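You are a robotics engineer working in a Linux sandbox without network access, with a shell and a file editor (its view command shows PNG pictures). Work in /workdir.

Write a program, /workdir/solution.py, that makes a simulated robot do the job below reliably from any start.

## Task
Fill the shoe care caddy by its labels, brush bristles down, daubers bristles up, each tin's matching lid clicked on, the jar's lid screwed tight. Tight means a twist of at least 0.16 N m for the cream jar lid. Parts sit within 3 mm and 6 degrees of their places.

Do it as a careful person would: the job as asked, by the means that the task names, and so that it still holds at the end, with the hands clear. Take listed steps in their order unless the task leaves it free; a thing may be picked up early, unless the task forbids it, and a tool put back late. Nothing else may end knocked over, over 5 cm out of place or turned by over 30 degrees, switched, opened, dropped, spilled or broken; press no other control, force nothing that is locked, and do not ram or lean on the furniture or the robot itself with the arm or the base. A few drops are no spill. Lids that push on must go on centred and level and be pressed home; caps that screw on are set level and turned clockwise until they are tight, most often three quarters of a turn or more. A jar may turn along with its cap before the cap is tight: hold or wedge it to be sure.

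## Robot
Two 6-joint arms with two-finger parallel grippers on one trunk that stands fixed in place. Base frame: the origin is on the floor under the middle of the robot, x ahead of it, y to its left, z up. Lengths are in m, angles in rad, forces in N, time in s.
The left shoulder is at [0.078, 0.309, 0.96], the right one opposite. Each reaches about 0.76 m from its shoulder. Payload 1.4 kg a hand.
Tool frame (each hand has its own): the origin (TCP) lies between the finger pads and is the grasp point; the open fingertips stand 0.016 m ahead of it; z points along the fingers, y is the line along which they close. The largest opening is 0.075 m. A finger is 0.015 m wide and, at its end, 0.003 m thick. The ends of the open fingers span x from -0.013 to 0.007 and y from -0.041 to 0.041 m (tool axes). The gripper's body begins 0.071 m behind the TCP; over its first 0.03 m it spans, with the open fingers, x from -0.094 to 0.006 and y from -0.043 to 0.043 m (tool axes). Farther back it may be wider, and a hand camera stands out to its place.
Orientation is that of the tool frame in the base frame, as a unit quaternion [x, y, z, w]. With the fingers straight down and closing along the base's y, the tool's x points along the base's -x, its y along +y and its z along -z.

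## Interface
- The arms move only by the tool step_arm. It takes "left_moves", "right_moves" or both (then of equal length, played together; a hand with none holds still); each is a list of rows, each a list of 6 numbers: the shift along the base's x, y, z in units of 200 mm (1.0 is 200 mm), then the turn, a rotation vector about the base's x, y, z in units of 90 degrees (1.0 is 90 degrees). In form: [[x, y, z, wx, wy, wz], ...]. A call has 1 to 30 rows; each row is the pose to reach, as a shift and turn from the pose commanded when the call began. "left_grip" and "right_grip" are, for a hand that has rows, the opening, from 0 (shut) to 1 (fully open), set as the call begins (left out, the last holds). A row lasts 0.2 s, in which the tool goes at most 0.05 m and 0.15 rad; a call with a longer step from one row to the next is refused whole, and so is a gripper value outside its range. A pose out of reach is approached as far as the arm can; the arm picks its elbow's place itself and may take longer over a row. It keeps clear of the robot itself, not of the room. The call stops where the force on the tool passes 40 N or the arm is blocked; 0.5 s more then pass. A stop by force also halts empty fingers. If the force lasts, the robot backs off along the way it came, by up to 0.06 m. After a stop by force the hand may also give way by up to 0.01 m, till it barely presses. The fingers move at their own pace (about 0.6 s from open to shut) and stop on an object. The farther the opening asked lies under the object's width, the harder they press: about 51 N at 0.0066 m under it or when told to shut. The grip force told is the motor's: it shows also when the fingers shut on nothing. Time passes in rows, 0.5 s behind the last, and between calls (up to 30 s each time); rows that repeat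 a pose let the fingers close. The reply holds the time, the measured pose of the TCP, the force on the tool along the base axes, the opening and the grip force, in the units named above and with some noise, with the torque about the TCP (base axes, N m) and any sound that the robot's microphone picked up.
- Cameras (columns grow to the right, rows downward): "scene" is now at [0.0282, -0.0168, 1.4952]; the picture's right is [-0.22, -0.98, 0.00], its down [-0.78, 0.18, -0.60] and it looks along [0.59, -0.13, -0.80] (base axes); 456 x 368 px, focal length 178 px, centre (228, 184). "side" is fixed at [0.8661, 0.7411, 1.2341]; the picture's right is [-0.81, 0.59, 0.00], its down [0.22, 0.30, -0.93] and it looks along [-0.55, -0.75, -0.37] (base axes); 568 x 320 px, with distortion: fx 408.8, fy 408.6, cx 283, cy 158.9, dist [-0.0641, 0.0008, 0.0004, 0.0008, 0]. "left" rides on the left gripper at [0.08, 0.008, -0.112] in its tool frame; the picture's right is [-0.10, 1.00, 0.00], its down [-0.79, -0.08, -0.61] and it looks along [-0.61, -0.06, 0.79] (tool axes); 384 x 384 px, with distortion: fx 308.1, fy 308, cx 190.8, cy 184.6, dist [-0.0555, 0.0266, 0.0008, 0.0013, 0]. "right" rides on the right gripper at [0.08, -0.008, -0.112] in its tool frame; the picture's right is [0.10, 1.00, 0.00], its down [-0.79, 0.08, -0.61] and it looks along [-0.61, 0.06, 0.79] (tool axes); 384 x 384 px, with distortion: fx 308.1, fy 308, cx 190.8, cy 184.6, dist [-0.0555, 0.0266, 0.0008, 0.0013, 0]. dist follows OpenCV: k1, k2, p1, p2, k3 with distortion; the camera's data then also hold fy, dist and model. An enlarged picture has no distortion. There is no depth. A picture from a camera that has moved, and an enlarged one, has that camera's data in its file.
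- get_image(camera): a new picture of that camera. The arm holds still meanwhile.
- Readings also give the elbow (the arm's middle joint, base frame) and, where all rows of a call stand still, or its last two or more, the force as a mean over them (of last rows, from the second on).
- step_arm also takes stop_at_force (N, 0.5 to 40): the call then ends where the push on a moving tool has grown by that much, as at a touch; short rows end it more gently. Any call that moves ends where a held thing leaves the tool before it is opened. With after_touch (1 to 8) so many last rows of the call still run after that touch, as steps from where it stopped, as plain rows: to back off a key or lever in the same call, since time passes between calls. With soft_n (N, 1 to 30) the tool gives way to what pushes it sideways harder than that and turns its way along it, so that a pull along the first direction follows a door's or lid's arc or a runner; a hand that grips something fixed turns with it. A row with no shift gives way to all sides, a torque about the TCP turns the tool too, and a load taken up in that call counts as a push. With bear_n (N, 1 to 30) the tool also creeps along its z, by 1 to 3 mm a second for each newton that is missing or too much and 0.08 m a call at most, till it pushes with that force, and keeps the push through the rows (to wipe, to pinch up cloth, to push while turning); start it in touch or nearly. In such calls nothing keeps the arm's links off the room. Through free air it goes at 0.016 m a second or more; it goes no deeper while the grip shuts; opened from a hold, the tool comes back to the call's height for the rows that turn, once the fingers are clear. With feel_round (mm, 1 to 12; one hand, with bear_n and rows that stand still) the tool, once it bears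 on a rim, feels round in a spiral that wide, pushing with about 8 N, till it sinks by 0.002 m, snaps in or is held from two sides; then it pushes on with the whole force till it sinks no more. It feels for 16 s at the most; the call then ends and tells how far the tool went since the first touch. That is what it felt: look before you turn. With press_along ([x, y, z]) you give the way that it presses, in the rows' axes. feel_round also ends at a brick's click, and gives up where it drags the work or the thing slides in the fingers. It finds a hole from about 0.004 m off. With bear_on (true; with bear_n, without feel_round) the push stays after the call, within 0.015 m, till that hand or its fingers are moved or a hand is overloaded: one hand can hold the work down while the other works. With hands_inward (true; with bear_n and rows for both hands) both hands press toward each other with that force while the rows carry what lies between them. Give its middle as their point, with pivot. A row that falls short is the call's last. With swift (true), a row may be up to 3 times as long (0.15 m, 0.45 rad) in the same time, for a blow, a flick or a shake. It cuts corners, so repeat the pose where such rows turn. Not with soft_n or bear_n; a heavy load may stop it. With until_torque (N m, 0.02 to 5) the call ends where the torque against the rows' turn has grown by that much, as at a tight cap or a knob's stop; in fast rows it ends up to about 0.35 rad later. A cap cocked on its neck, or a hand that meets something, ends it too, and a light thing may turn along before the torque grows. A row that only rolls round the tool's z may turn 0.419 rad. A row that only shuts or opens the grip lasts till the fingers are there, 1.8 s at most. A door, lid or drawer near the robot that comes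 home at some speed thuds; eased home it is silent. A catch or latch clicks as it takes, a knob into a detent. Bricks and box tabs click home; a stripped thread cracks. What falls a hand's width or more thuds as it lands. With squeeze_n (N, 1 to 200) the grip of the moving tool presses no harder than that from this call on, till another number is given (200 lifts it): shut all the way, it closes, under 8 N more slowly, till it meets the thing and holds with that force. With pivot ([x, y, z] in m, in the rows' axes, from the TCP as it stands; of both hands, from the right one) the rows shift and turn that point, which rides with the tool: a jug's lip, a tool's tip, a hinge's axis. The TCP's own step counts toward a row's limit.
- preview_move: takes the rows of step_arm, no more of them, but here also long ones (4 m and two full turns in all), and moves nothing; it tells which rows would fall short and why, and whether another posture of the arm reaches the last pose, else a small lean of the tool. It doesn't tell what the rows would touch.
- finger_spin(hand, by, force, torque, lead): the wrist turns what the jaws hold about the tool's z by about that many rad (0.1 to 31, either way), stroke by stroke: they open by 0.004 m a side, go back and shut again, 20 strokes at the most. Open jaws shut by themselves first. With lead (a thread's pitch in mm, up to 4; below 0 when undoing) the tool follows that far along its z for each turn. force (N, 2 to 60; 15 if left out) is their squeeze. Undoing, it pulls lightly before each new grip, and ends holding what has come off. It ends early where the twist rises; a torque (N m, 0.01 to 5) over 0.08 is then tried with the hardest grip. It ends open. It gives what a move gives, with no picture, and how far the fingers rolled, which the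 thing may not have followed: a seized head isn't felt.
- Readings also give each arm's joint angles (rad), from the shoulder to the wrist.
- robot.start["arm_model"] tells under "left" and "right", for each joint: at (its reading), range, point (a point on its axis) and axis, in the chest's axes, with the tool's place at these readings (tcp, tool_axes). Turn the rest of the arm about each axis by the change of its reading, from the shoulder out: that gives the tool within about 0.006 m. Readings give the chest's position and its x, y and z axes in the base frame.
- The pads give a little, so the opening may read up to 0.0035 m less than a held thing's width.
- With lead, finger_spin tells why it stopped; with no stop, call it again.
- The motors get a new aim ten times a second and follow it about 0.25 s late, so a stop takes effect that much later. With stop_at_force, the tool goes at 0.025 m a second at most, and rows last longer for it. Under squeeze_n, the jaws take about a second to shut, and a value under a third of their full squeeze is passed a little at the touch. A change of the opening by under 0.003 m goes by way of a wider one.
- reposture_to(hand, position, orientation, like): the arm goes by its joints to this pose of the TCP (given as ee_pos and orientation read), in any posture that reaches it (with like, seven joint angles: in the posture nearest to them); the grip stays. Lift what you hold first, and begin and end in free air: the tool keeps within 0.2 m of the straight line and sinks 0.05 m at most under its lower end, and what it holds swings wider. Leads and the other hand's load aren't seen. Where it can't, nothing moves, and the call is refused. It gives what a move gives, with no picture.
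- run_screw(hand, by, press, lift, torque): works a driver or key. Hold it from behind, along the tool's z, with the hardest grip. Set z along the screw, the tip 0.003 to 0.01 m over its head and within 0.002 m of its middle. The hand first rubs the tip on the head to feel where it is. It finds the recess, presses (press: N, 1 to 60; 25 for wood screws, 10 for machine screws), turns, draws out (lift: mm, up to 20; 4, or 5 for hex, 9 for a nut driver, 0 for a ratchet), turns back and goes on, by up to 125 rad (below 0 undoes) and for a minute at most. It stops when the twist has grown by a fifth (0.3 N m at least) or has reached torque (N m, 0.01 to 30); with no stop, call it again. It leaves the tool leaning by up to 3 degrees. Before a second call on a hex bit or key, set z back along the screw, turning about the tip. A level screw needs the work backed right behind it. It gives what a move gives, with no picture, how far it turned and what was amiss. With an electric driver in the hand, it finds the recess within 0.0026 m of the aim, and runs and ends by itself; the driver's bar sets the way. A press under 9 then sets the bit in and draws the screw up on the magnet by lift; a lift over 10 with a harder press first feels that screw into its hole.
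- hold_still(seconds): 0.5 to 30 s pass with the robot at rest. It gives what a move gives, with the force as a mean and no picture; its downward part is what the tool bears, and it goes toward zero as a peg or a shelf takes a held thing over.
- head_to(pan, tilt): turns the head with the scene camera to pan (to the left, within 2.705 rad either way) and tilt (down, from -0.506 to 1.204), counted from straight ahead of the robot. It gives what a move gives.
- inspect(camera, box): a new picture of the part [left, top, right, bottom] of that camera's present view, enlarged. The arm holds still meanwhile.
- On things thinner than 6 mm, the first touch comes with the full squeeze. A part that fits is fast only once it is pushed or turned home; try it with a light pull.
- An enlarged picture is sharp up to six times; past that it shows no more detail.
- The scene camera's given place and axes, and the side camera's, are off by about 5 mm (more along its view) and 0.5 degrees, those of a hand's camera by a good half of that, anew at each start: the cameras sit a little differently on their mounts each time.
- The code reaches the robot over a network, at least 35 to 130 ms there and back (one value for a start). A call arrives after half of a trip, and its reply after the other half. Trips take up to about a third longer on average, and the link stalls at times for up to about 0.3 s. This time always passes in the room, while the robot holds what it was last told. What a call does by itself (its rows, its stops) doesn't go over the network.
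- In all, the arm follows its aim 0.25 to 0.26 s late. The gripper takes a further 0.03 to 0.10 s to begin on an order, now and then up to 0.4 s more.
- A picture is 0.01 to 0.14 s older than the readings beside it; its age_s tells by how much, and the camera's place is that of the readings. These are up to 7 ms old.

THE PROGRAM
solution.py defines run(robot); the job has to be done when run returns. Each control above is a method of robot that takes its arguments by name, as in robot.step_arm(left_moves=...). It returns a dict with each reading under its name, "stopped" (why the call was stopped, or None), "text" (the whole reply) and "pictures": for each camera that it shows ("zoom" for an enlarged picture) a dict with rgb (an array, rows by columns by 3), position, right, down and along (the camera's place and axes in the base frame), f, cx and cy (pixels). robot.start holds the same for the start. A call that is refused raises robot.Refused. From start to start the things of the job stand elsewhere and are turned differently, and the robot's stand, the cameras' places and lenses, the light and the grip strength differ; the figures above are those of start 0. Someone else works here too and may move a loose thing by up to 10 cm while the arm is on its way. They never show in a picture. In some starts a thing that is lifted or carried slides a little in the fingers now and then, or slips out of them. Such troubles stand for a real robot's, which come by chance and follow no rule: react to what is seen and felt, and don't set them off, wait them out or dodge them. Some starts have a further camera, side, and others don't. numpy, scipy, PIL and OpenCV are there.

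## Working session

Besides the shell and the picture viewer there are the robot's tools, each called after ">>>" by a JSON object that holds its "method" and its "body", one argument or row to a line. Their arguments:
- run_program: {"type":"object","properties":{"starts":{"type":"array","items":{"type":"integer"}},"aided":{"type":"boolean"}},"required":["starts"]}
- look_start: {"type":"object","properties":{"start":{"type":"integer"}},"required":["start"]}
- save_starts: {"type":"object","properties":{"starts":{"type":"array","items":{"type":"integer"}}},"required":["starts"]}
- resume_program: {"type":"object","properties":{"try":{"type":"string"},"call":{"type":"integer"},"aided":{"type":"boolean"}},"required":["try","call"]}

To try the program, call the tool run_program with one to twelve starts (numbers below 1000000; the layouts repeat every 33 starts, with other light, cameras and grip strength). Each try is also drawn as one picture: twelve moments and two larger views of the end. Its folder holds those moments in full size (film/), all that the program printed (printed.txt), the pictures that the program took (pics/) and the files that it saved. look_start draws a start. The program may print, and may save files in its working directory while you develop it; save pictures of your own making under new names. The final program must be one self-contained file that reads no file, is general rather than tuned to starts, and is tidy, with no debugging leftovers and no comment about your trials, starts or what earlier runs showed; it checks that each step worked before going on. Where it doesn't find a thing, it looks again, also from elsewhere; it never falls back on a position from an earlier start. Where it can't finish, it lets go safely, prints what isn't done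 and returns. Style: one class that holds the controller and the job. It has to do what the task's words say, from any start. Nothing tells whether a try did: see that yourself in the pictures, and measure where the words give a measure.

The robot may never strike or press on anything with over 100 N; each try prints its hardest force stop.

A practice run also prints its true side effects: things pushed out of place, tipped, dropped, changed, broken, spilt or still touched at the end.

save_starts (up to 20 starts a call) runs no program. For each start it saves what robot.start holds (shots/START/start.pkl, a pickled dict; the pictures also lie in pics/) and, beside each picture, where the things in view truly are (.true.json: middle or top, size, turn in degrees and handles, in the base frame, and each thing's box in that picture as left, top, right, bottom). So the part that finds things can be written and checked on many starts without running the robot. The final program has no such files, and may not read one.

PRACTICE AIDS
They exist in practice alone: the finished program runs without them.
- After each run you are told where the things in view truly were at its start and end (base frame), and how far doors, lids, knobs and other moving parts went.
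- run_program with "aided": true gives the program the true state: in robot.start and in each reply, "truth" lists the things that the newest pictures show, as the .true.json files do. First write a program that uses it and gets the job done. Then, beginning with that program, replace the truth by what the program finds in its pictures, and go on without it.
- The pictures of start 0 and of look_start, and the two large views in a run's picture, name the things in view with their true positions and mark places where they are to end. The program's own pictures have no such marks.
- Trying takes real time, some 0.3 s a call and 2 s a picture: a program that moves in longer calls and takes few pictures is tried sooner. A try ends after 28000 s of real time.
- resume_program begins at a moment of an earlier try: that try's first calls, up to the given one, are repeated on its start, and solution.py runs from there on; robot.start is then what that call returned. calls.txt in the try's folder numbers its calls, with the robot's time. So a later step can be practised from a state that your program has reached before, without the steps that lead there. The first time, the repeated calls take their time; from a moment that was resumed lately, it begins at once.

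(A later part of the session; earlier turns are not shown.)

>>> {"method": "run_program", "body": {
  "starts": [1111,1112,1113,1114,1115,1116,1117,1118,1119,1120,1121,1122],
  "aided": false
}}

```text
start 1111: the program ran to its end; ended at 1058 s after 602 calls; force stops 0; side effects: none; picture: runs/059_start1111/film.png
truly, at the start (base frame, m): black wax tin middle [0.317, 0.123, 0.77], turned 110.0 degrees; brown wax tin middle [0.506, 0.28, 0.77], turned 151.0 degrees; red wax tin middle [0.54, 0.105, 0.775], turned -90.0 degrees; shoe cream jar middle [0.55, 0.195, 0.787], turned -90.0 degrees; horsehair brush middle [0.53, -0.465, 0.779], turned 0.0 degrees; suede block middle [0.311, -0.229, 0.772], turned 32.0 degrees; black dauber middle [0.524, 0.032, 0.811], turned -167.0 degrees; white dauber middle [0.417, 0.082, 0.811], turned 33.0 degrees; black wax lid middle [0.545, -0.385, 0.769], turned -90.0 degrees; brown wax lid middle [0.322, -0.398, 0.766], turned -88.0 degrees; red wax lid middle [0.461, -0.551, 0.769], turned 138.0 degrees; cream jar lid middle [0.338, 0.274, 0.764], turned 166.0 degrees; shoe care work board middle [0.465, -0.15, 0.768], turned -90.0 degrees; shoe care caddy middle [0.485, -0.15, 0.782], turned -90.0 degrees
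truly, at the end (base frame, m): black wax tin middle [0.449, -0.039, 0.785], turned -71.0 degrees; brown wax tin middle [0.449, -0.113, 0.785], turned 17.0 degrees; red wax tin middle [0.449, -0.188, 0.785], turned -133.0 degrees; shoe cream jar middle [0.448, -0.261, 0.797], turned 150.0 degrees; horsehair brush middle [0.55, -0.067, 0.789], turned 90.0 degrees; suede block middle [0.549, -0.171, 0.788], turned -90.0 degrees; black dauber middle [0.551, -0.224, 0.821], turned -180.0 degrees; white dauber middle [0.552, -0.274, 0.821], turned -12.0 degrees; black wax lid middle [0.449, -0.039, 0.794], turned 28.0 degrees; brown wax lid middle [0.449, -0.113, 0.794], turned -131.0 degrees; red wax lid middle [0.449, -0.188, 0.794], turned -178.0 degrees; cream jar lid middle [0.448, -0.261, 0.819], turned -131.0 degrees
truly, parts that move: spray trigger turns from 0 (shut) to 20 (open) degrees: -0 at the start, -0 to -0 on the way, -0 at the end
The caddy is filled and all lids are on.

start 1112: the program ran to its end; ended at 1087 s after 658 calls; force stops 0; side effects: none; picture: runs/059_start1112/film.png
truly, at the start (base frame, m): black wax tin middle [0.335, 0.198, 0.775], turned 163.0 degrees; brown wax tin middle [0.452, 0.378, 0.77], turned -100.0 degrees; red wax tin middle [0.529, 0.206, 0.775], turned 159.0 degrees; shoe cream jar middle [0.527, 0.33, 0.787], turned -156.0 degrees; horsehair brush middle [0.53, -0.365, 0.779], turned 0.0 degrees; suede block middle [0.356, -0.37, 0.778], turned -144.0 degrees; black dauber middle [0.495, 0.14, 0.811], turned -90.0 degrees; white dauber middle [0.453, 0.166, 0.811], turned 150.0 degrees; black wax lid middle [0.545, -0.285, 0.769], turned -90.0 degrees; brown wax lid middle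 [0.392, -0.264, 0.769], turned -131.0 degrees; red wax lid middle [0.472, -0.455, 0.769], turned -64.0 degrees; cream jar lid middle [0.322, 0.343, 0.765], turned 35.0 degrees; shoe care caddy middle [0.485, -0.05, 0.782], turned -90.0 degrees; shoe care work board middle [0.465, -0.05, 0.768], turned -90.0 degrees
truly, at the end (base frame, m): black wax tin middle [0.45, 0.062, 0.785], turned 147.0 degrees; brown wax tin middle [0.449, -0.013, 0.785], turned 141.0 degrees; red wax tin middle [0.449, -0.087, 0.785], turned 72.0 degrees; shoe cream jar middle [0.449, -0.161, 0.797], turned 73.0 degrees; horsehair brush middle [0.55, 0.034, 0.789], turned 90.0 degrees; suede block middle [0.549, -0.071, 0.788], turned 91.0 degrees; black dauber middle [0.551, -0.124, 0.821], turned -136.0 degrees; white dauber middle [0.551, -0.174, 0.821], turned 124.0 degrees; black wax lid middle [0.45, 0.062, 0.794], turned -44.0 degrees; brown wax lid middle [0.449, -0.013, 0.794], turned -84.0 degrees; red wax lid middle [0.449, -0.087, 0.794], turned 9.0 degrees; cream jar lid middle [0.449, -0.161, 0.819], turned 52.0 degrees; measuring jug middle [0.15, -0.88, 0.872], turned 110.0 degrees
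truly, parts that move: spray trigger turns from 0 (shut) to 20 (open) degrees: -0 at the start, -0 to -0 on the way, -0 at the end
The caddy is filled and all lids are on.

start 1113: the program ran to its end; ended at 1125 s after 531 calls; force stops 0; side effects: none; picture: runs/059_start1113/film.png
truly, at the start (base frame, m): black wax tin middle [0.257, 0.212, 0.775], turned -163.0 degrees; brown wax tin middle [0.342, 0.31, 0.775], turned -42.0 degrees; red wax tin middle [0.44, 0.205, 0.775], turned -90.0 degrees; shoe cream jar middle [0.458, 0.417, 0.772], turned 177.0 degrees; horsehair brush middle [0.424, -0.417, 0.779], turned 131.0 degrees; suede block middle [0.235, -0.056, 0.778], turned 131.0 degrees; black dauber middle [0.395, 0.14, 0.811], turned -90.0 degrees; white dauber middle [0.364, 0.187, 0.811], turned -112.0 degrees; black wax lid middle [0.445, -0.285, 0.769], turned -90.0 degrees; brown wax lid middle [0.223, -0.292, 0.766], turned -58.0 degrees; red wax lid middle [0.286, -0.402, 0.769], turned 171.0 degrees; cream jar lid middle [0.232, 0.359, 0.765], turned 138.0 degrees; shoe care caddy middle [0.385, -0.05, 0.782], turned -90.0 degrees; shoe care work board middle [0.365, -0.05, 0.768], turned -90.0 degrees; lower side post middle [0.634, 0.142, 0.832], turned -88.0 degrees; loose side post middle [0.661, -0.005, 0.926], turned -112.0 degrees
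truly, at the end (base frame, m): black wax tin middle [0.349, 0.061, 0.785], turned -131.0 degrees; brown wax tin middle [0.349, -0.013, 0.785], turned -86.0 degrees; red wax tin middle [0.349, -0.088, 0.785], turned -91.0 degrees; shoe cream jar middle [0.35, -0.161, 0.797], turned -48.0 degrees; horsehair brush middle [0.449, 0.032, 0.789], turned -90.0 degrees; suede block middle [0.449, -0.071, 0.788], turned 90.0 degrees; black dauber middle [0.451, -0.124, 0.821], turned -135.0 degrees; white dauber middle [0.452, -0.174, 0.821], turned 158.0 degrees; black wax lid middle [0.349, 0.061, 0.794], turned -13.0 degrees; brown wax lid middle [0.349, -0.013, 0.794], turned 50.0 degrees; red wax lid middle [0.349, -0.088, 0.794], turned -101.0 degrees; cream jar lid middle [0.35, -0.161, 0.819], turned -142.0 degrees; spray trigger middle [0.622, -0.462, 0.948], turned to -0.0 degrees (shut 0.0, open 20.0)
truly, parts that move: spray trigger turns from 0 (shut) to 20 (open) degrees: -0 at the start, -0 to -0 on the way, -0 at the end
The caddy is filled and all lids are on.

start 1114: the program ran to its end; ended at 1052 s after 591 calls; force stops 0; side effects: none; picture: runs/059_start1114/film.png
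truly, at the start (base frame, m): black wax tin middle [0.304, 0.141, 0.775], turned -151.0 degrees; brown wax tin middle [0.45, 0.327, 0.77], turned -113.0 degrees; red wax tin middle [0.49, 0.155, 0.775], turned -90.0 degrees; shoe cream jar middle [0.5, 0.245, 0.787], turned -90.0 degrees; horsehair brush middle [0.472, -0.465, 0.779], turned -48.0 degrees; suede block middle [0.407, -0.368, 0.778], turned -27.0 degrees; black dauber middle [0.445, 0.09, 0.811], turned -90.0 degrees; white dauber middle [0.38, 0.09, 0.811], turned -90.0 degrees; black wax lid middle [0.513, -0.323, 0.769], turned -178.0 degrees; brown wax lid middle [0.275, -0.338, 0.766], turned 111.0 degrees; red wax lid middle [0.365, -0.453, 0.769], turned -9.0 degrees; cream jar lid middle [0.27, 0.259, 0.765], turned -114.0 degrees; shoe care caddy middle [0.435, -0.1, 0.782], turned -90.0 degrees; shoe care work board middle [0.415, -0.1, 0.768], turned -90.0 degrees; lower side post middle [0.684, 0.092, 0.832], turned -88.0 degrees
truly, at the end (base frame, m): black wax tin middle [0.4, 0.011, 0.785], turned -79.0 degrees; brown wax tin middle [0.399, -0.064, 0.785], turned 111.0 degrees; red wax tin middle [0.399, -0.138, 0.785], turned -105.0 degrees; shoe cream jar middle [0.399, -0.212, 0.797], turned 93.0 degrees; horsehair brush middle [0.501, -0.018, 0.789], turned 90.0 degrees; suede block middle [0.5, -0.122, 0.788], turned 90.0 degrees; black dauber middle [0.501, -0.175, 0.821], turned -121.0 degrees; white dauber middle [0.502, -0.225, 0.821], turned -135.0 degrees; black wax lid middle [0.4, 0.011, 0.794], turned -133.0 degrees; brown wax lid middle [0.399, -0.064, 0.794], turned -115.0 degrees; red wax lid middle [0.399, -0.138, 0.794], turned 65.0 degrees; cream jar lid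 middle [0.399, -0.212, 0.819], turned -144.0 degrees
truly, parts that move: spray trigger turns from 0 (shut) to 20 (open) degrees: -0 at the start, -0 to -0 on the way, -0 at the end
The caddy is filled and all lids are on.

start 1115: the program ran to its end; ended at 1037 s after 604 calls; force stops 0; side effects: none; picture: runs/059_start1115/film.png
truly, at the start (base frame, m): black wax tin middle [0.447, 0.11, 0.775], turned -155.0 degrees; brown wax tin middle [0.509, 0.295, 0.764], turned 77.0 degrees; red wax tin middle [0.535, 0.124, 0.775], turned -55.0 degrees; shoe cream jar middle [0.528, 0.216, 0.787], turned -100.0 degrees; horsehair brush middle [0.53, -0.465, 0.779], turned 0.0 degrees; suede block middle [0.341, -0.257, 0.778], turned -95.0 degrees; black dauber middle [0.495, 0.04, 0.811], turned -90.0 degrees; white dauber middle [0.43, 0.04, 0.811], turned -90.0 degrees; black wax lid middle [0.545, -0.385, 0.769], turned -90.0 degrees; brown wax lid middle [0.388, -0.37, 0.769], turned 20.0 degrees; red wax lid middle [0.421, -0.547, 0.769], turned -61.0 degrees; cream jar lid middle [0.391, 0.238, 0.769], turned 92.0 degrees; shoe care caddy middle [0.485, -0.15, 0.782], turned -90.0 degrees; shoe care work board middle [0.465, -0.15, 0.768], turned -90.0 degrees; lower side post middle [0.741, -0.2, 0.832], turned -88.0 degrees; loose side post middle [0.761, -0.105, 0.926], turned -112.0 degrees
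truly, at the end (base frame, m): black wax tin middle [0.449, -0.04, 0.785], turned 126.0 degrees; brown wax tin middle [0.449, -0.114, 0.785], turned 60.0 degrees; red wax tin middle [0.45, -0.188, 0.785], turned -95.0 degrees; shoe cream jar middle [0.449, -0.261, 0.797], turned 157.0 degrees; horsehair brush middle [0.55, -0.066, 0.789], turned 90.0 degrees; suede block middle [0.549, -0.171, 0.788], turned 90.0 degrees; black dauber middle [0.551, -0.224, 0.821], turned -120.0 degrees; white dauber middle [0.552, -0.274, 0.821], turned -129.0 degrees; black wax lid middle [0.449, -0.04, 0.794], turned 1.0 degrees; brown wax lid middle [0.449, -0.114, 0.794], turned 109.0 degrees; red wax lid middle [0.45, -0.188, 0.794], turned -15.0 degrees; cream jar lid middle [0.449, -0.261, 0.819], turned 50.0 degrees
truly, parts that move: spray trigger turns from 0 (shut) to 20 (open) degrees: -0 at the start, -0 to -0 on the way, -0 at the end
The caddy is filled and all lids are on.

start 1116: the program ran to its end; ended at 1043 s after 602 calls; force stops 0; side effects: none; picture: runs/059_start1116/film.png
truly, at the start (base frame, m): black wax tin middle [0.334, 0.269, 0.775], turned 11.0 degrees; brown wax tin middle [0.365, 0.345, 0.775], turned -90.0 degrees; red wax tin middle [0.44, 0.255, 0.775], turned -90.0 degrees; shoe cream jar middle [0.438, 0.386, 0.787], turned -99.0 degrees; horsehair brush middle [0.43, -0.315, 0.779], turned 0.0 degrees; suede block middle [0.518, 0.069, 0.767], turned 7.0 degrees; black dauber middle [0.395, 0.19, 0.811], turned -90.0 degrees; white dauber middle [0.33, 0.19, 0.811], turned -90.0 degrees; black wax lid middle [0.445, -0.235, 0.769], turned -90.0 degrees; brown wax lid middle [0.222, -0.235, 0.766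], turned -13.0 degrees; red wax lid middle [0.282, -0.341, 0.769], turned -86.0 degrees; cream jar lid middle [0.3, 0.437, 0.758], turned -54.0 degrees; shoe care caddy middle [0.385, 0.0, 0.782], turned -90.0 degrees; shoe care work board middle [0.365, 0.0, 0.768], turned -90.0 degrees; lower side post middle [0.641, -0.05, 0.832], turned -88.0 degrees; loose side post middle [0.661, 0.045, 0.926], turned -112.0 degrees
truly, at the end (base frame, m): black wax tin middle [0.349, 0.11, 0.785], turned -34.0 degrees; brown wax tin middle [0.349, 0.035, 0.785], turned -144.0 degrees; red wax tin middle [0.349, -0.038, 0.785], turned -132.0 degrees; shoe cream jar middle [0.35, -0.112, 0.797], turned 66.0 degrees; horsehair brush middle [0.451, 0.083, 0.789], turned 90.0 degrees; suede block middle [0.45, -0.022, 0.788], turned -90.0 degrees; black dauber middle [0.452, -0.075, 0.821], turned -121.0 degrees; white dauber middle [0.452, -0.125, 0.821], turned -120.0 degrees; black wax lid middle [0.349, 0.11, 0.794], turned 136.0 degrees; brown wax lid middle [0.349, 0.035, 0.794], turned -42.0 degrees; red wax lid middle [0.349, -0.038, 0.794], turned -27.0 degrees; cream jar lid middle [0.35, -0.112, 0.819], turned 173.0 degrees; measuring jug middle [0.05, -0.83, 0.872], turned 110.0 degrees; spray trigger middle [0.622, -0.412, 0.948], turned to -0.0 degrees (shut 0.0, open 20.0)
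truly, parts that move: spray trigger turns from 0 (shut) to 20 (open) degrees: -0 at the start, -0 to -0 on the way, -0 at the end
The caddy is filled and all lids are on.

start 1117: the program ran to its end; ended at 1169 s after 637 calls; force stops 0; side effects: none; picture: runs/059_start1117/film.png
truly, at the start (base frame, m): black wax tin middle [0.216, 0.187, 0.77], turned -126.0 degrees; brown wax tin middle [0.323, 0.386, 0.764], turned 101.0 degrees; red wax tin middle [0.44, 0.205, 0.775], turned -90.0 degrees; shoe cream jar middle [0.436, 0.268, 0.787], turned 93.0 degrees; horsehair brush middle [0.432, -0.394, 0.779], turned 4.0 degrees; suede block middle [0.246, -0.374, 0.778], turned 40.0 degrees; black dauber middle [0.395, 0.14, 0.811], turned -90.0 degrees; white dauber middle [0.292, 0.131, 0.811], turned -83.0 degrees; black wax lid middle [0.454, -0.292, 0.769], turned 167.0 degrees; brown wax lid middle [0.221, -0.209, 0.765], turned 167.0 degrees; red wax lid middle [0.317, -0.363, 0.769], turned 165.0 degrees; cream jar lid middle [0.228, 0.275, 0.768], turned -5.0 degrees; shoe care caddy middle [0.385, -0.05, 0.782], turned -90.0 degrees; shoe care work board middle [0.365, -0.05, 0.768], turned -90.0 degrees; lower side post middle [0.634, 0.142, 0.832], turned -88.0 degrees; loose side post middle [0.661, -0.005, 0.926], turned -112.0 degrees
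truly, at the end (base frame, m): black wax tin middle [0.348, 0.061, 0.785], turned -99.0 degrees; brown wax tin middle [0.349, -0.013, 0.785], turned -34.0 degrees; red wax tin middle [0.349, -0.087, 0.785], turned 165.0 degrees; shoe cream jar middle [0.35, -0.161, 0.797], turned -55.0 degrees; horsehair brush middle [0.45, 0.033, 0.789], turned 90.0 degrees; suede block middle [0.45, -0.071, 0.788], turned -90.0 degrees; black dauber middle [0.451, -0.124, 0.821], turned -134.0 degrees; white dauber middle [0.451, -0.173, 0.821], turned -128.0 degrees; black wax lid middle [0.348, 0.061, 0.794], turned -132.0 degrees; brown wax lid middle [0.349, -0.013, 0.794], turned -160.0 degrees; red wax lid middle [0.349, -0.087, 0.794], turned -120.0 degrees; cream jar lid middle [0.35, -0.161, 0.819], turned 28.0 degrees; spray trigger middle [0.622, -0.462, 0.948], turned to -0.0 degrees (shut 0.0, open 20.0)
truly, parts that move: spray trigger turns from 0 (shut) to 20 (open) degrees: -0 at the start, -0 to -0 on the way, -0 at the end
The caddy is filled and all lids are on.

start 1118: the program ran to its end; ended at 1016 s after 542 calls; force stops 0; side effects: none; picture: runs/059_start1118/film.png
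truly, at the start (base frame, m): black wax tin middle [0.301, 0.017, 0.775], turned -165.0 degrees; brown wax tin middle [0.407, 0.23, 0.77], turned -96.0 degrees; red wax tin middle [0.503, 0.036, 0.775], turned -6.0 degrees; shoe cream jar middle [0.515, 0.267, 0.772], turned -7.0 degrees; horsehair brush middle [0.48, -0.515, 0.779], turned 0.0 degrees; suede block middle [0.295, -0.596, 0.778], turned -9.0 degrees; black dauber middle [0.445, -0.01, 0.811], turned -90.0 degrees; white dauber middle [0.38, -0.01, 0.811], turned -90.0 degrees; black wax lid middle [0.472, -0.421, 0.769], turned -120.0 degrees; brown wax lid middle [0.283, -0.401, 0.769], turned -17.0 degrees; red wax lid middle [0.311, -0.497, 0.769], turned 120.0 degrees; cream jar lid middle [0.267, 0.14, 0.764], turned 80.0 degrees; shoe care caddy middle [0.435, -0.2, 0.782], turned -90.0 degrees; shoe care work board middle [0.415, -0.2, 0.768], turned -90.0 degrees; lower side post middle [0.691, -0.25, 0.832], turned -88.0 degrees; loose side post middle [0.711, -0.155, 0.926], turned -112.0 degrees
truly, at the end (base frame, m): black wax tin middle [0.398, -0.089, 0.785], turned -105.0 degrees; brown wax tin middle [0.399, -0.163, 0.785], turned 110.0 degrees; red wax tin middle [0.399, -0.238, 0.785], turned -41.0 degrees; shoe cream jar middle [0.4, -0.311, 0.797], turned 74.0 degrees; horsehair brush middle [0.498, -0.118, 0.789], turned 90.0 degrees; suede block middle [0.499, -0.221, 0.788], turned 91.0 degrees; black dauber middle [0.501, -0.274, 0.821], turned -151.0 degrees; white dauber middle [0.501, -0.324, 0.821], turned -105.0 degrees; black wax lid middle [0.398, -0.089, 0.794], turned -45.0 degrees; brown wax lid middle [0.399, -0.163, 0.794], turned 58.0 degrees; red wax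 lid middle [0.399, -0.238, 0.794], turned 165.0 degrees; cream jar lid middle [0.4, -0.311, 0.819], turned 83.0 degrees
truly, parts that move: spray trigger turns from 0 (shut) to 20 (open) degrees: -0 at the start, -0 to -0 on the way, -0 at the end
The caddy is filled and all lids are on.

start 1119: the program ran to its end; ended at 972 s after 542 calls; force stops 0; side effects: none; picture: runs/059_start1119/film.png
truly, at the start (base frame, m): black wax tin middle [0.239, 0.172, 0.775], turned -101.0 degrees; brown wax tin middle [0.365, 0.245, 0.775], turned -90.0 degrees; red wax tin middle [0.434, 0.163, 0.775], turned -176.0 degrees; shoe cream jar middle [0.446, 0.27, 0.787], turned 26.0 degrees; horsehair brush middle [0.431, -0.494, 0.779], turned 79.0 degrees; suede block middle [0.22, -0.075, 0.774], turned 45.0 degrees; black dauber middle [0.395, 0.09, 0.811], turned -90.0 degrees; white dauber middle [0.346, 0.117, 0.811], turned 111.0 degrees; black wax lid middle [0.442, -0.356, 0.769], turned -23.0 degrees; brown wax lid middle [0.228, -0.379, 0.767], turned 4.0 degrees; red wax lid middle [0.316, -0.486, 0.769], turned -23.0 degrees; cream jar lid middle [0.275, 0.307, 0.769], turned 71.0 degrees; shoe care caddy middle [0.385, -0.1, 0.782], turned -90.0 degrees; shoe care work board middle [0.365, -0.1, 0.768], turned -90.0 degrees; lower side post middle [0.634, 0.092, 0.832], turned -88.0 degrees; loose side post middle [0.661, -0.055, 0.926], turned -112.0 degrees
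truly, at the end (base frame, m): black wax tin middle [0.349, 0.01, 0.785], turned -160.0 degrees; brown wax tin middle [0.349, -0.063, 0.785], turned -123.0 degrees; red wax tin middle [0.349, -0.137, 0.785], turned 93.0 degrees; shoe cream jar middle [0.349, -0.211, 0.797], turned -122.0 degrees; horsehair brush middle [0.45, -0.018, 0.789], turned -90.0 degrees; suede block middle [0.45, -0.121, 0.788], turned 90.0 degrees; black dauber middle [0.451, -0.174, 0.821], turned -137.0 degrees; white dauber middle [0.452, -0.224, 0.821], turned 21.0 degrees; black wax lid middle [0.349, 0.01, 0.794], turned 67.0 degrees; brown wax lid middle [0.349, -0.063, 0.794], turned 78.0 degrees; red wax lid middle [0.349, -0.137, 0.794], turned 38.0 degrees; cream jar lid middle [0.349, -0.211, 0.819], turned -77.0 degrees; spray trigger middle [0.622, -0.512, 0.948], turned to -0.0 degrees (shut 0.0, open 20.0)
truly, parts that move: spray trigger turns from 0 (shut) to 20 (open) degrees: -0 at the start, -0 to -0 on the way, -0 at the end
The caddy is filled and all lids are on.

start 1120: the program ran to its end; ended at 1043 s after 585 calls; force stops 0; side effects: none; picture: runs/059_start1120/film.png
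truly, at the start (base frame, m): black wax tin middle [0.355, 0.269, 0.775], turned 158.0 degrees; brown wax tin middle [0.376, 0.374, 0.771], turned 96.0 degrees; red wax tin middle [0.502, 0.25, 0.775], turned -6.0 degrees; shoe cream jar middle [0.479, 0.419, 0.772], turned 2.0 degrees; horsehair brush middle [0.47, -0.411, 0.779], turned -133.0 degrees; suede block middle [0.287, -0.139, 0.778], turned -96.0 degrees; black dauber middle [0.42, 0.175, 0.811], turned -81.0 degrees; white dauber middle [0.38, 0.14, 0.811], turned -90.0 degrees; black wax lid middle [0.495, -0.285, 0.769], turned -90.0 degrees; brown wax lid middle [0.349, -0.288, 0.769], turned -23.0 degrees; red wax lid middle [0.289, -0.426, 0.769], turned 93.0 degrees; cream jar lid middle [0.271, 0.292, 0.765], turned 96.0 degrees; shoe care work board middle [0.415, -0.05, 0.768], turned -90.0 degrees; shoe care caddy middle [0.435, -0.05, 0.782], turned -90.0 degrees; lower side post middle [0.684, 0.142, 0.832], turned -88.0 degrees; spare rack shelf middle [0.69, 0.312, 0.758], turned -94.0 degrees
truly, at the end (base frame, m): black wax tin middle [0.399, 0.06, 0.785], turned 129.0 degrees; brown wax tin middle [0.399, -0.013, 0.785], turned -40.0 degrees; red wax tin middle [0.398, -0.087, 0.785], turned -56.0 degrees; shoe cream jar middle [0.399, -0.162, 0.797], turned -115.0 degrees; horsehair brush middle [0.5, 0.034, 0.789], turned -90.0 degrees; suede block middle [0.499, -0.071, 0.788], turned -90.0 degrees; black dauber middle [0.501, -0.124, 0.821], turned -125.0 degrees; white dauber middle [0.501, -0.174, 0.821], turned -158.0 degrees; black wax lid middle [0.399, 0.06, 0.794], turned 135.0 degrees; brown wax lid middle [0.399, -0.013, 0.794], turned 64.0 degrees; red wax lid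 middle [0.398, -0.087, 0.794], turned 168.0 degrees; cream jar lid middle [0.399, -0.162, 0.819], turned 99.0 degrees; measuring jug middle [0.1, -0.88, 0.872], turned 110.0 degrees
truly, parts that move: spray trigger turns from 0 (shut) to 20 (open) degrees: -0 at the start, -0 to -0 on the way, -0 at the end
The caddy is filled and all lids are on.

start 1121: the program ran to its end; ended at 983 s after 536 calls; force stops 0; side effects: none; picture: runs/059_start1121/film.png
truly, at the start (base frame, m): black wax tin middle [0.339, 0.096, 0.775], turned 158.0 degrees; brown wax tin middle [0.465, 0.195, 0.775], turned -90.0 degrees; red wax tin middle [0.54, 0.105, 0.775], turned -90.0 degrees; shoe cream jar middle [0.554, 0.17, 0.787], turned 95.0 degrees; horsehair brush middle [0.53, -0.465, 0.779], turned 0.0 degrees; suede block middle [0.313, -0.265, 0.767], turned -104.0 degrees; black dauber middle [0.495, 0.04, 0.811], turned -90.0 degrees; white dauber middle [0.43, 0.04, 0.811], turned -90.0 degrees; black wax lid middle [0.529, -0.353, 0.769], turned 93.0 degrees; brown wax lid middle [0.338, -0.365, 0.769], turned 44.0 degrees; red wax lid middle [0.409, -0.502, 0.769], turned 155.0 degrees; cream jar lid middle [0.348, 0.221, 0.769], turned -55.0 degrees; shoe care work board middle [0.465, -0.15, 0.768], turned -90.0 degrees; shoe care caddy middle [0.485, -0.15, 0.782], turned -90.0 degrees
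truly, at the end (base frame, m): black wax tin middle [0.449, -0.039, 0.785], turned 143.0 degrees; brown wax tin middle [0.449, -0.114, 0.785], turned -120.0 degrees; red wax tin middle [0.45, -0.187, 0.785], turned -72.0 degrees; shoe cream jar middle [0.45, -0.26, 0.797], turned 10.0 degrees; horsehair brush middle [0.551, -0.067, 0.789], turned 90.0 degrees; suede block middle [0.549, -0.171, 0.788], turned 90.0 degrees; black dauber middle [0.551, -0.224, 0.821], turned -120.0 degrees; white dauber middle [0.552, -0.274, 0.821], turned -118.0 degrees; black wax lid middle [0.449, -0.039, 0.794], turned 125.0 degrees; brown wax lid middle [0.449, -0.114, 0.794], turned 88.0 degrees; red wax lid middle [0.45, -0.187, 0.794], turned -161.0 degrees; cream jar lid middle [0.45, -0.26, 0.819], turned -52.0 degrees
truly, parts that move: spray trigger turns from 0 (shut) to 20 (open) degrees: -0 at the start, -0 to -0 on the way, -0 at the end
The caddy is filled and all lids are on.

start 1122: the program ran to its end; ended at 1113 s after 650 calls; force stops 0; side effects: none; picture: runs/059_start1122/film.png
truly, at the start (base frame, m): black wax tin middle [0.401, 0.1, 0.775], turned 66.0 degrees; brown wax tin middle [0.549, 0.234, 0.769], turned 134.0 degrees; red wax tin middle [0.59, 0.055, 0.775], turned -90.0 degrees; shoe cream jar middle [0.566, 0.145, 0.787], turned -94.0 degrees; horsehair brush middle [0.582, -0.525, 0.779], turned 173.0 degrees; suede block middle [0.409, -0.34, 0.778], turned -85.0 degrees; black dauber middle [0.527, 0.031, 0.811], turned -115.0 degrees; white dauber middle [0.48, -0.01, 0.811], turned -90.0 degrees; black wax lid middle [0.595, -0.435, 0.769], turned -90.0 degrees; brown wax lid middle [0.372,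 -0.414, 0.766], turned -88.0 degrees; red wax lid middle [0.39, -0.576, 0.769], turned -29.0 degrees; cream jar lid middle [0.385, 0.206, 0.765], turned 171.0 degrees
truly, at the end (base frame, m): black wax tin middle [0.5, -0.089, 0.785], turned 52.0 degrees; brown wax tin middle [0.5, -0.163, 0.785], turned 15.0 degrees; red wax tin middle [0.5, -0.238, 0.785], turned -43.0 degrees; shoe cream jar middle [0.5, -0.31, 0.797], turned -177.0 degrees; horsehair brush middle [0.601, -0.117, 0.789], turned -90.0 degrees; suede block middle [0.6, -0.221, 0.788], turned -90.0 degrees; black dauber middle [0.601, -0.274, 0.821], turned -145.0 degrees; white dauber middle [0.602, -0.324, 0.821], turned -119.0 degrees; black wax lid middle [0.5, -0.089, 0.794], turned -57.0 degrees; brown wax lid middle [0.5, -0.163, 0.794], turned -72.0 degrees; red wax lid middle [0.5, -0.238, 0.794], turned 30.0 degrees; cream jar lid middle [0.5, -0.31, 0.819], turned 84.0 degrees
truly, parts that move: spray trigger turns from 0 (shut) to 20 (open) degrees: -0 at the start, -0 to -0 on the way, -0 at the end
The caddy is filled and all lids are on.
```

```bash
cd /workdir; ls runs/059_start1111 | head -20; cat runs/059_start1111/printed.txt | head; cat dev/ends.py; python dev/ends.py 059
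```

```text
calls.txt
film
film.png
pics
printed.txt
solution.py
The caddy is filled and all lids are on.
import sys,glob,json,numpy as np,cv2
from PIL import Image
sys.path.insert(0,'/workdir/dev')
from dbg import caddy_xy,sheet
ims=[]
for d in sorted(glob.glob(f'/workdir/runs/{sys.argv[1]}_start*')):
    s=int(d.split('start')[-1]); c=caddy_xy(s)
    fs=sorted(glob.glob(d+'/pics/*zoom.json'),key=lambda f:int(f.split('/')[-1].split('_')[0]))[-3:]
    ys,xs=np.mgrid[0.16:-0.11:200j,0.17:-0.17:280j]
    P=np.stack([ys+c[0],xs+c[1],0*xs+.80],-1); out=np.zeros((200,280,3),np.uint8)
    ys,xs=np.mgrid[0.16:-0.10:300j,0.175:-0.175:400j]
    P=np.stack([ys+c[0],xs+c[1],0*xs+.79],-1); out=np.zeros((300,400,3),np.uint8)
    for f in fs:
        j=json.load(open(f)); im=np.array(Image.open(f[:-4]+'png').convert('RGB'))
        p=(P-j['position'])@np.array([j['right'],j['down'],j['along']]).T
        u=(p[...,:2]/p[...,2:]*j['f']+[j['cx']-.5,j['cy']-.5]).astype(np.float32)
        ok=(u>0).all(-1)&(u[...,0]<im.shape[1]-1)&(u[...,1]<im.shape[0]-1)
        out[ok]=cv2.remap(im,u,None,cv2.INTER_CUBIC)[ok]
    cv2.putText(out,str(s),(4,18),0,.6,(255,255,0),2); ims.append(out)
sheet(ims,4)
```

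View /workdir/v.png

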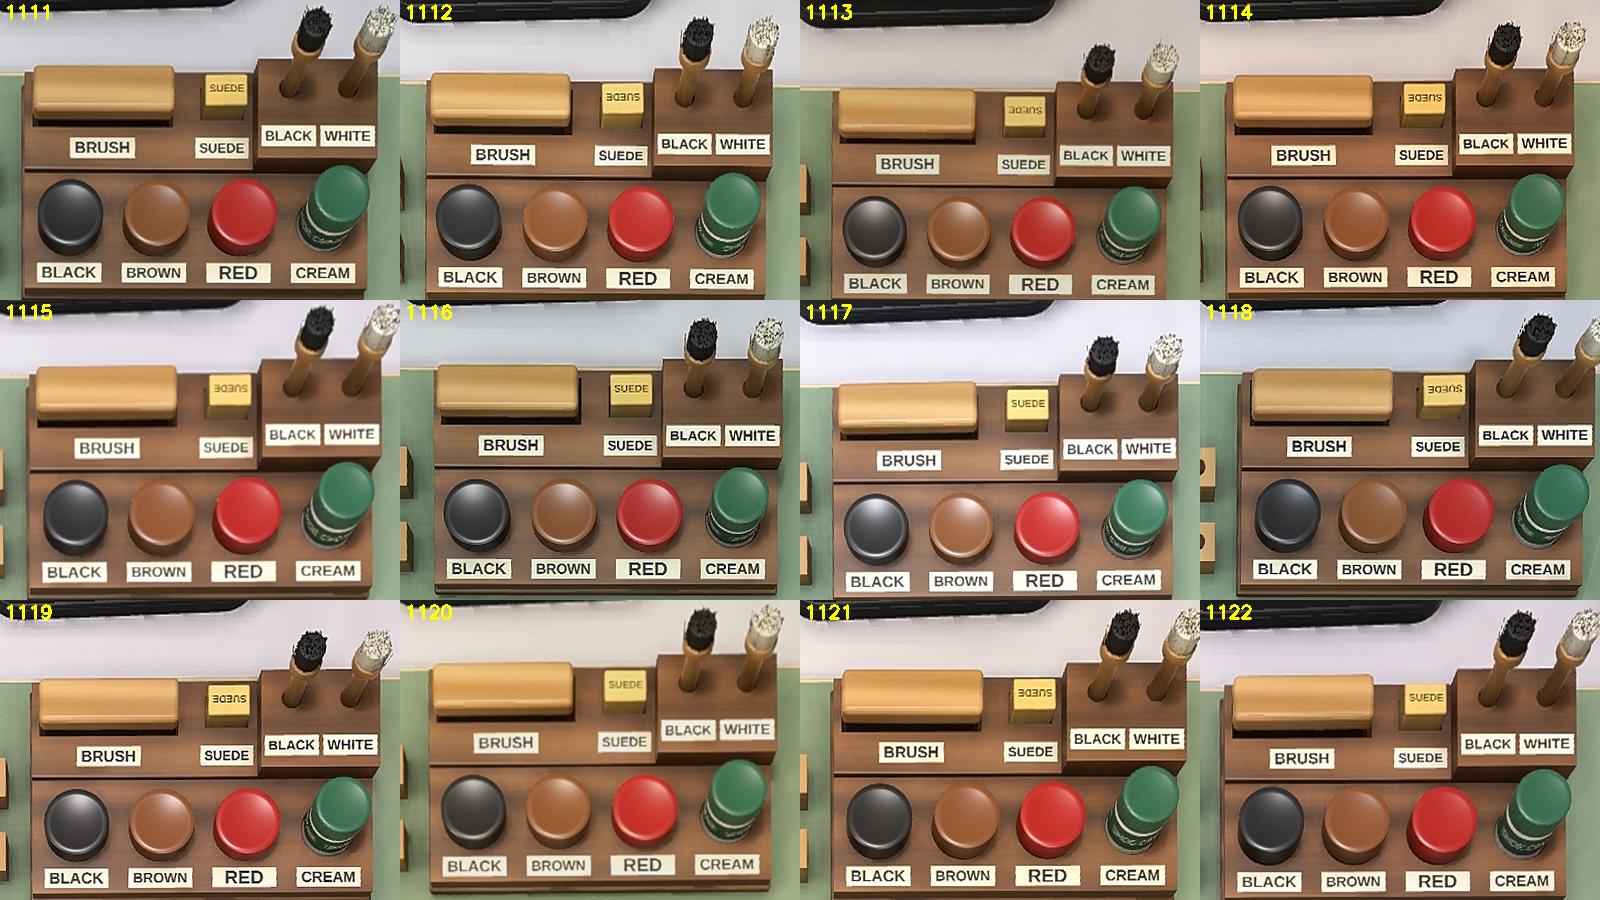

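```bash
cd /workdir && grep -E "RESULT|FOUND|DROPPED|PLAN|lost|SCREW|END" runs/058_start1110/log.txt | cut -c1-200 | head -70
```

```text
  35  106.5 PLAN suede block rr8.7@40L33(-83,-310,t90) 24.1s
  62  165.9 RESULT suede block rr8.7@40L33(-83,-310,t90) moved calls 27 (-98.0 -295.8 13.0 t89.6) 
  66  173.0 PLAN suede block rr3.3@55(-127,60,t0) 7.3s
  88  222.1 RESULT suede block rr3.3@55(-127,60,t0) moved calls 22 (-127.7 64.2 0.2 t0.5) 
  93  231.8 PLAN suede block rH0.6@-15 4.1s
 136  298.2 RESULT suede block rH0.6@-15 DONE calls 43 (63.9 -21.0 10.2 t0.0) 
 141  308.3 PLAN brush rH0.2@10 2.4s
 183  373.6 RESULT brush rH0.2@10 DONE calls 42 (63.8 82.4 10.2 t0.0) 
 188  382.5 PLAN black tin lH1.0@-20 0.6s
 192  397.1 RESULT black tin lH1.0@-20 lost calls 4  
 198  408.3 PLAN black tin lr2.5@-45(-100,320,t12) 4.0s
 201  432.9 RESULT black tin lr2.5@-45(-100,320,t12) lost calls 3  
 206  442.2 PLAN black tin lr3.5@-45(-100,320,t12) 3.8s
 209  465.1 RESULT black tin lr3.5@-45(-100,320,t12) lost calls 3  
 214  474.4 PLAN black tin lr4.5@-45(-100,320,t12) 2.0s
 214  474.4 PLAN brown tin lH0.1@5 0.6s
 245  541.2 RESULT brown tin lH0.1@5 DONE calls 31 (-36.5 37.0 10.3 t0.0) 
 251  557.1 PLAN black tin lr4.5@-45(-100,320,t12) 3.1s
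 251  557.1 PLAN brown lid rr3.0@-45L8(-127,-240,t10) 6.7s
 279  610.1 RESULT brown lid rr3.0@-45L8(-127,-240,t10) moved calls 28 (-127.7 -239.6 0.0 t0.3) 
 283  615.3 PLAN black tin lr4.5@-45(-100,320,t12) 3.2s
 283  615.3 PLAN brown lid rH0.1@0 1.8s
 315  671.2 RESULT brown lid rH0.1@0 DONE calls 32 (-36.5 37.0 25.5 t0.0) 
 320  679.9 PLAN black tin lr4.5@-45(-100,320,t12) 3.7s
 320  679.9 PLAN red tin lH0.6@-10 0.9s
 323  689.9 RESULT red tin lH0.6@-10 lost calls 3  
 328  698.8 PLAN black tin lr4.5@-45(-100,320,t12) 2.4s
 328  698.8 PLAN red tin lH0.7@30 0.4s
 364  764.7 RESULT red tin lH0.7@30 DONE calls 36 (-36.5 -37.0 10.3 t0.0) 
 369  774.9 PLAN black tin lr4.5@-45(-100,320,t12) 3.2s
 369  774.9 PLAN red lid rH0.1@10 2.3s
 391  816.9 RESULT red lid rH0.1@10 DONE calls 22 (-36.5 -37.0 25.5 t0.0) 
 396  824.8 PLAN black tin lr4.5@-45(-100,320,t12) 4.5s
 396  824.8 PLAN cream jar lH0.7@45 2.3s
 430  881.0 RESULT cream jar lH0.7@45 DONE calls 34 (-36.5 -111.0 10.3 t0.0) 
 435  891.2 PLAN black tin lr4.5@-45(-100,320,t12) 3.5s
 435  891.2 PLAN jar lid lr3.1@-35(-60,270,t0) 7.2s
 458  937.0 RESULT jar lid lr3.1@-35(-60,270,t0) moved calls 23 (-59.4 269.1 0.5 t0.4) 
 462  943.4 PLAN black tin lr4.2@-45(-100,320,t0) 2.1s
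 462  943.4 PLAN jar lid rH1.3@20 1.4s
 468  965.4 RESULT jar lid rH1.3@20 lost calls 6  
 474  977.9 PLAN black tin lr4.1@-60(-100,320,t12) 10.5s
 474  977.9 PLAN jar lid rr3.7@45(-60,-230,t0) 34.4s
 517 1073.7 RESULT jar lid rr3.7@45(-60,-230,t0) FAILED calls 43 (23.8 294.8 0.1 t0.1) 
 523 1089.9 PLAN black tin lr4.1@-60(-100,320,t12) 2.2s
 523 1089.9 PLAN jar lid rH3.0@30 8.8s
 541 1135.5 RESULT jar lid rH3.0@30 FAILED calls 18 (25.0 294.6 0.2 t0.2) 
 547 1151.6 PLAN black tin lr4.1@-60(-100,320,t12) 2.2s
 547 1151.6 PLAN black dauber rH0.1@25 0.4s
 591 1224.1 RESULT black dauber rH0.1@25 DONE calls 44 (65.5 -73.8 10.0 t0.0) 
 596 1234.6 PLAN black tin lr4.1@-60(-100,320,t12) 2.1s
 596 1234.6 PLAN white dauber rH0.2@25 0.3s
 627 1291.1 RESULT white dauber rH0.2@25 DONE calls 31 (65.5 -123.8 10.0 t0.0) 
 632 1300.8 PLAN black tin rr3.4@-40(-100,-310,t0) 2.5s
 652 1354.3 RESULT black tin rr3.4@-40(-100,-310,t0) moved calls 20 (-99.3 -304.2 -0.1 t0.0) 
 656 1359.8 PLAN black tin rH0.1@0 0.5s
 685 1413.9 RESULT black tin rH0.1@0 DONE calls 29 (-36.5 111.0 10.3 t0.0) 
 690 1423.8 PLAN black lid rH0.2@0 1.0s
 752 1520.2 RESULT black lid rH0.2@0 DONE calls 62 (-36.5 111.0 25.5 t0.0) 
 757 1529.4 PLAN jar lid rH3.4@30 10.5s
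 838 1683.2 SCREW True drag 0.10500000000000001 rel False
 842 1688.2 RESULT jar lid rH3.4@30 DONE calls 85 (-36.5 -111.0 49.8 t0.0) 
 847 1696.4 END real 2332 s cpu 358 undone []
```

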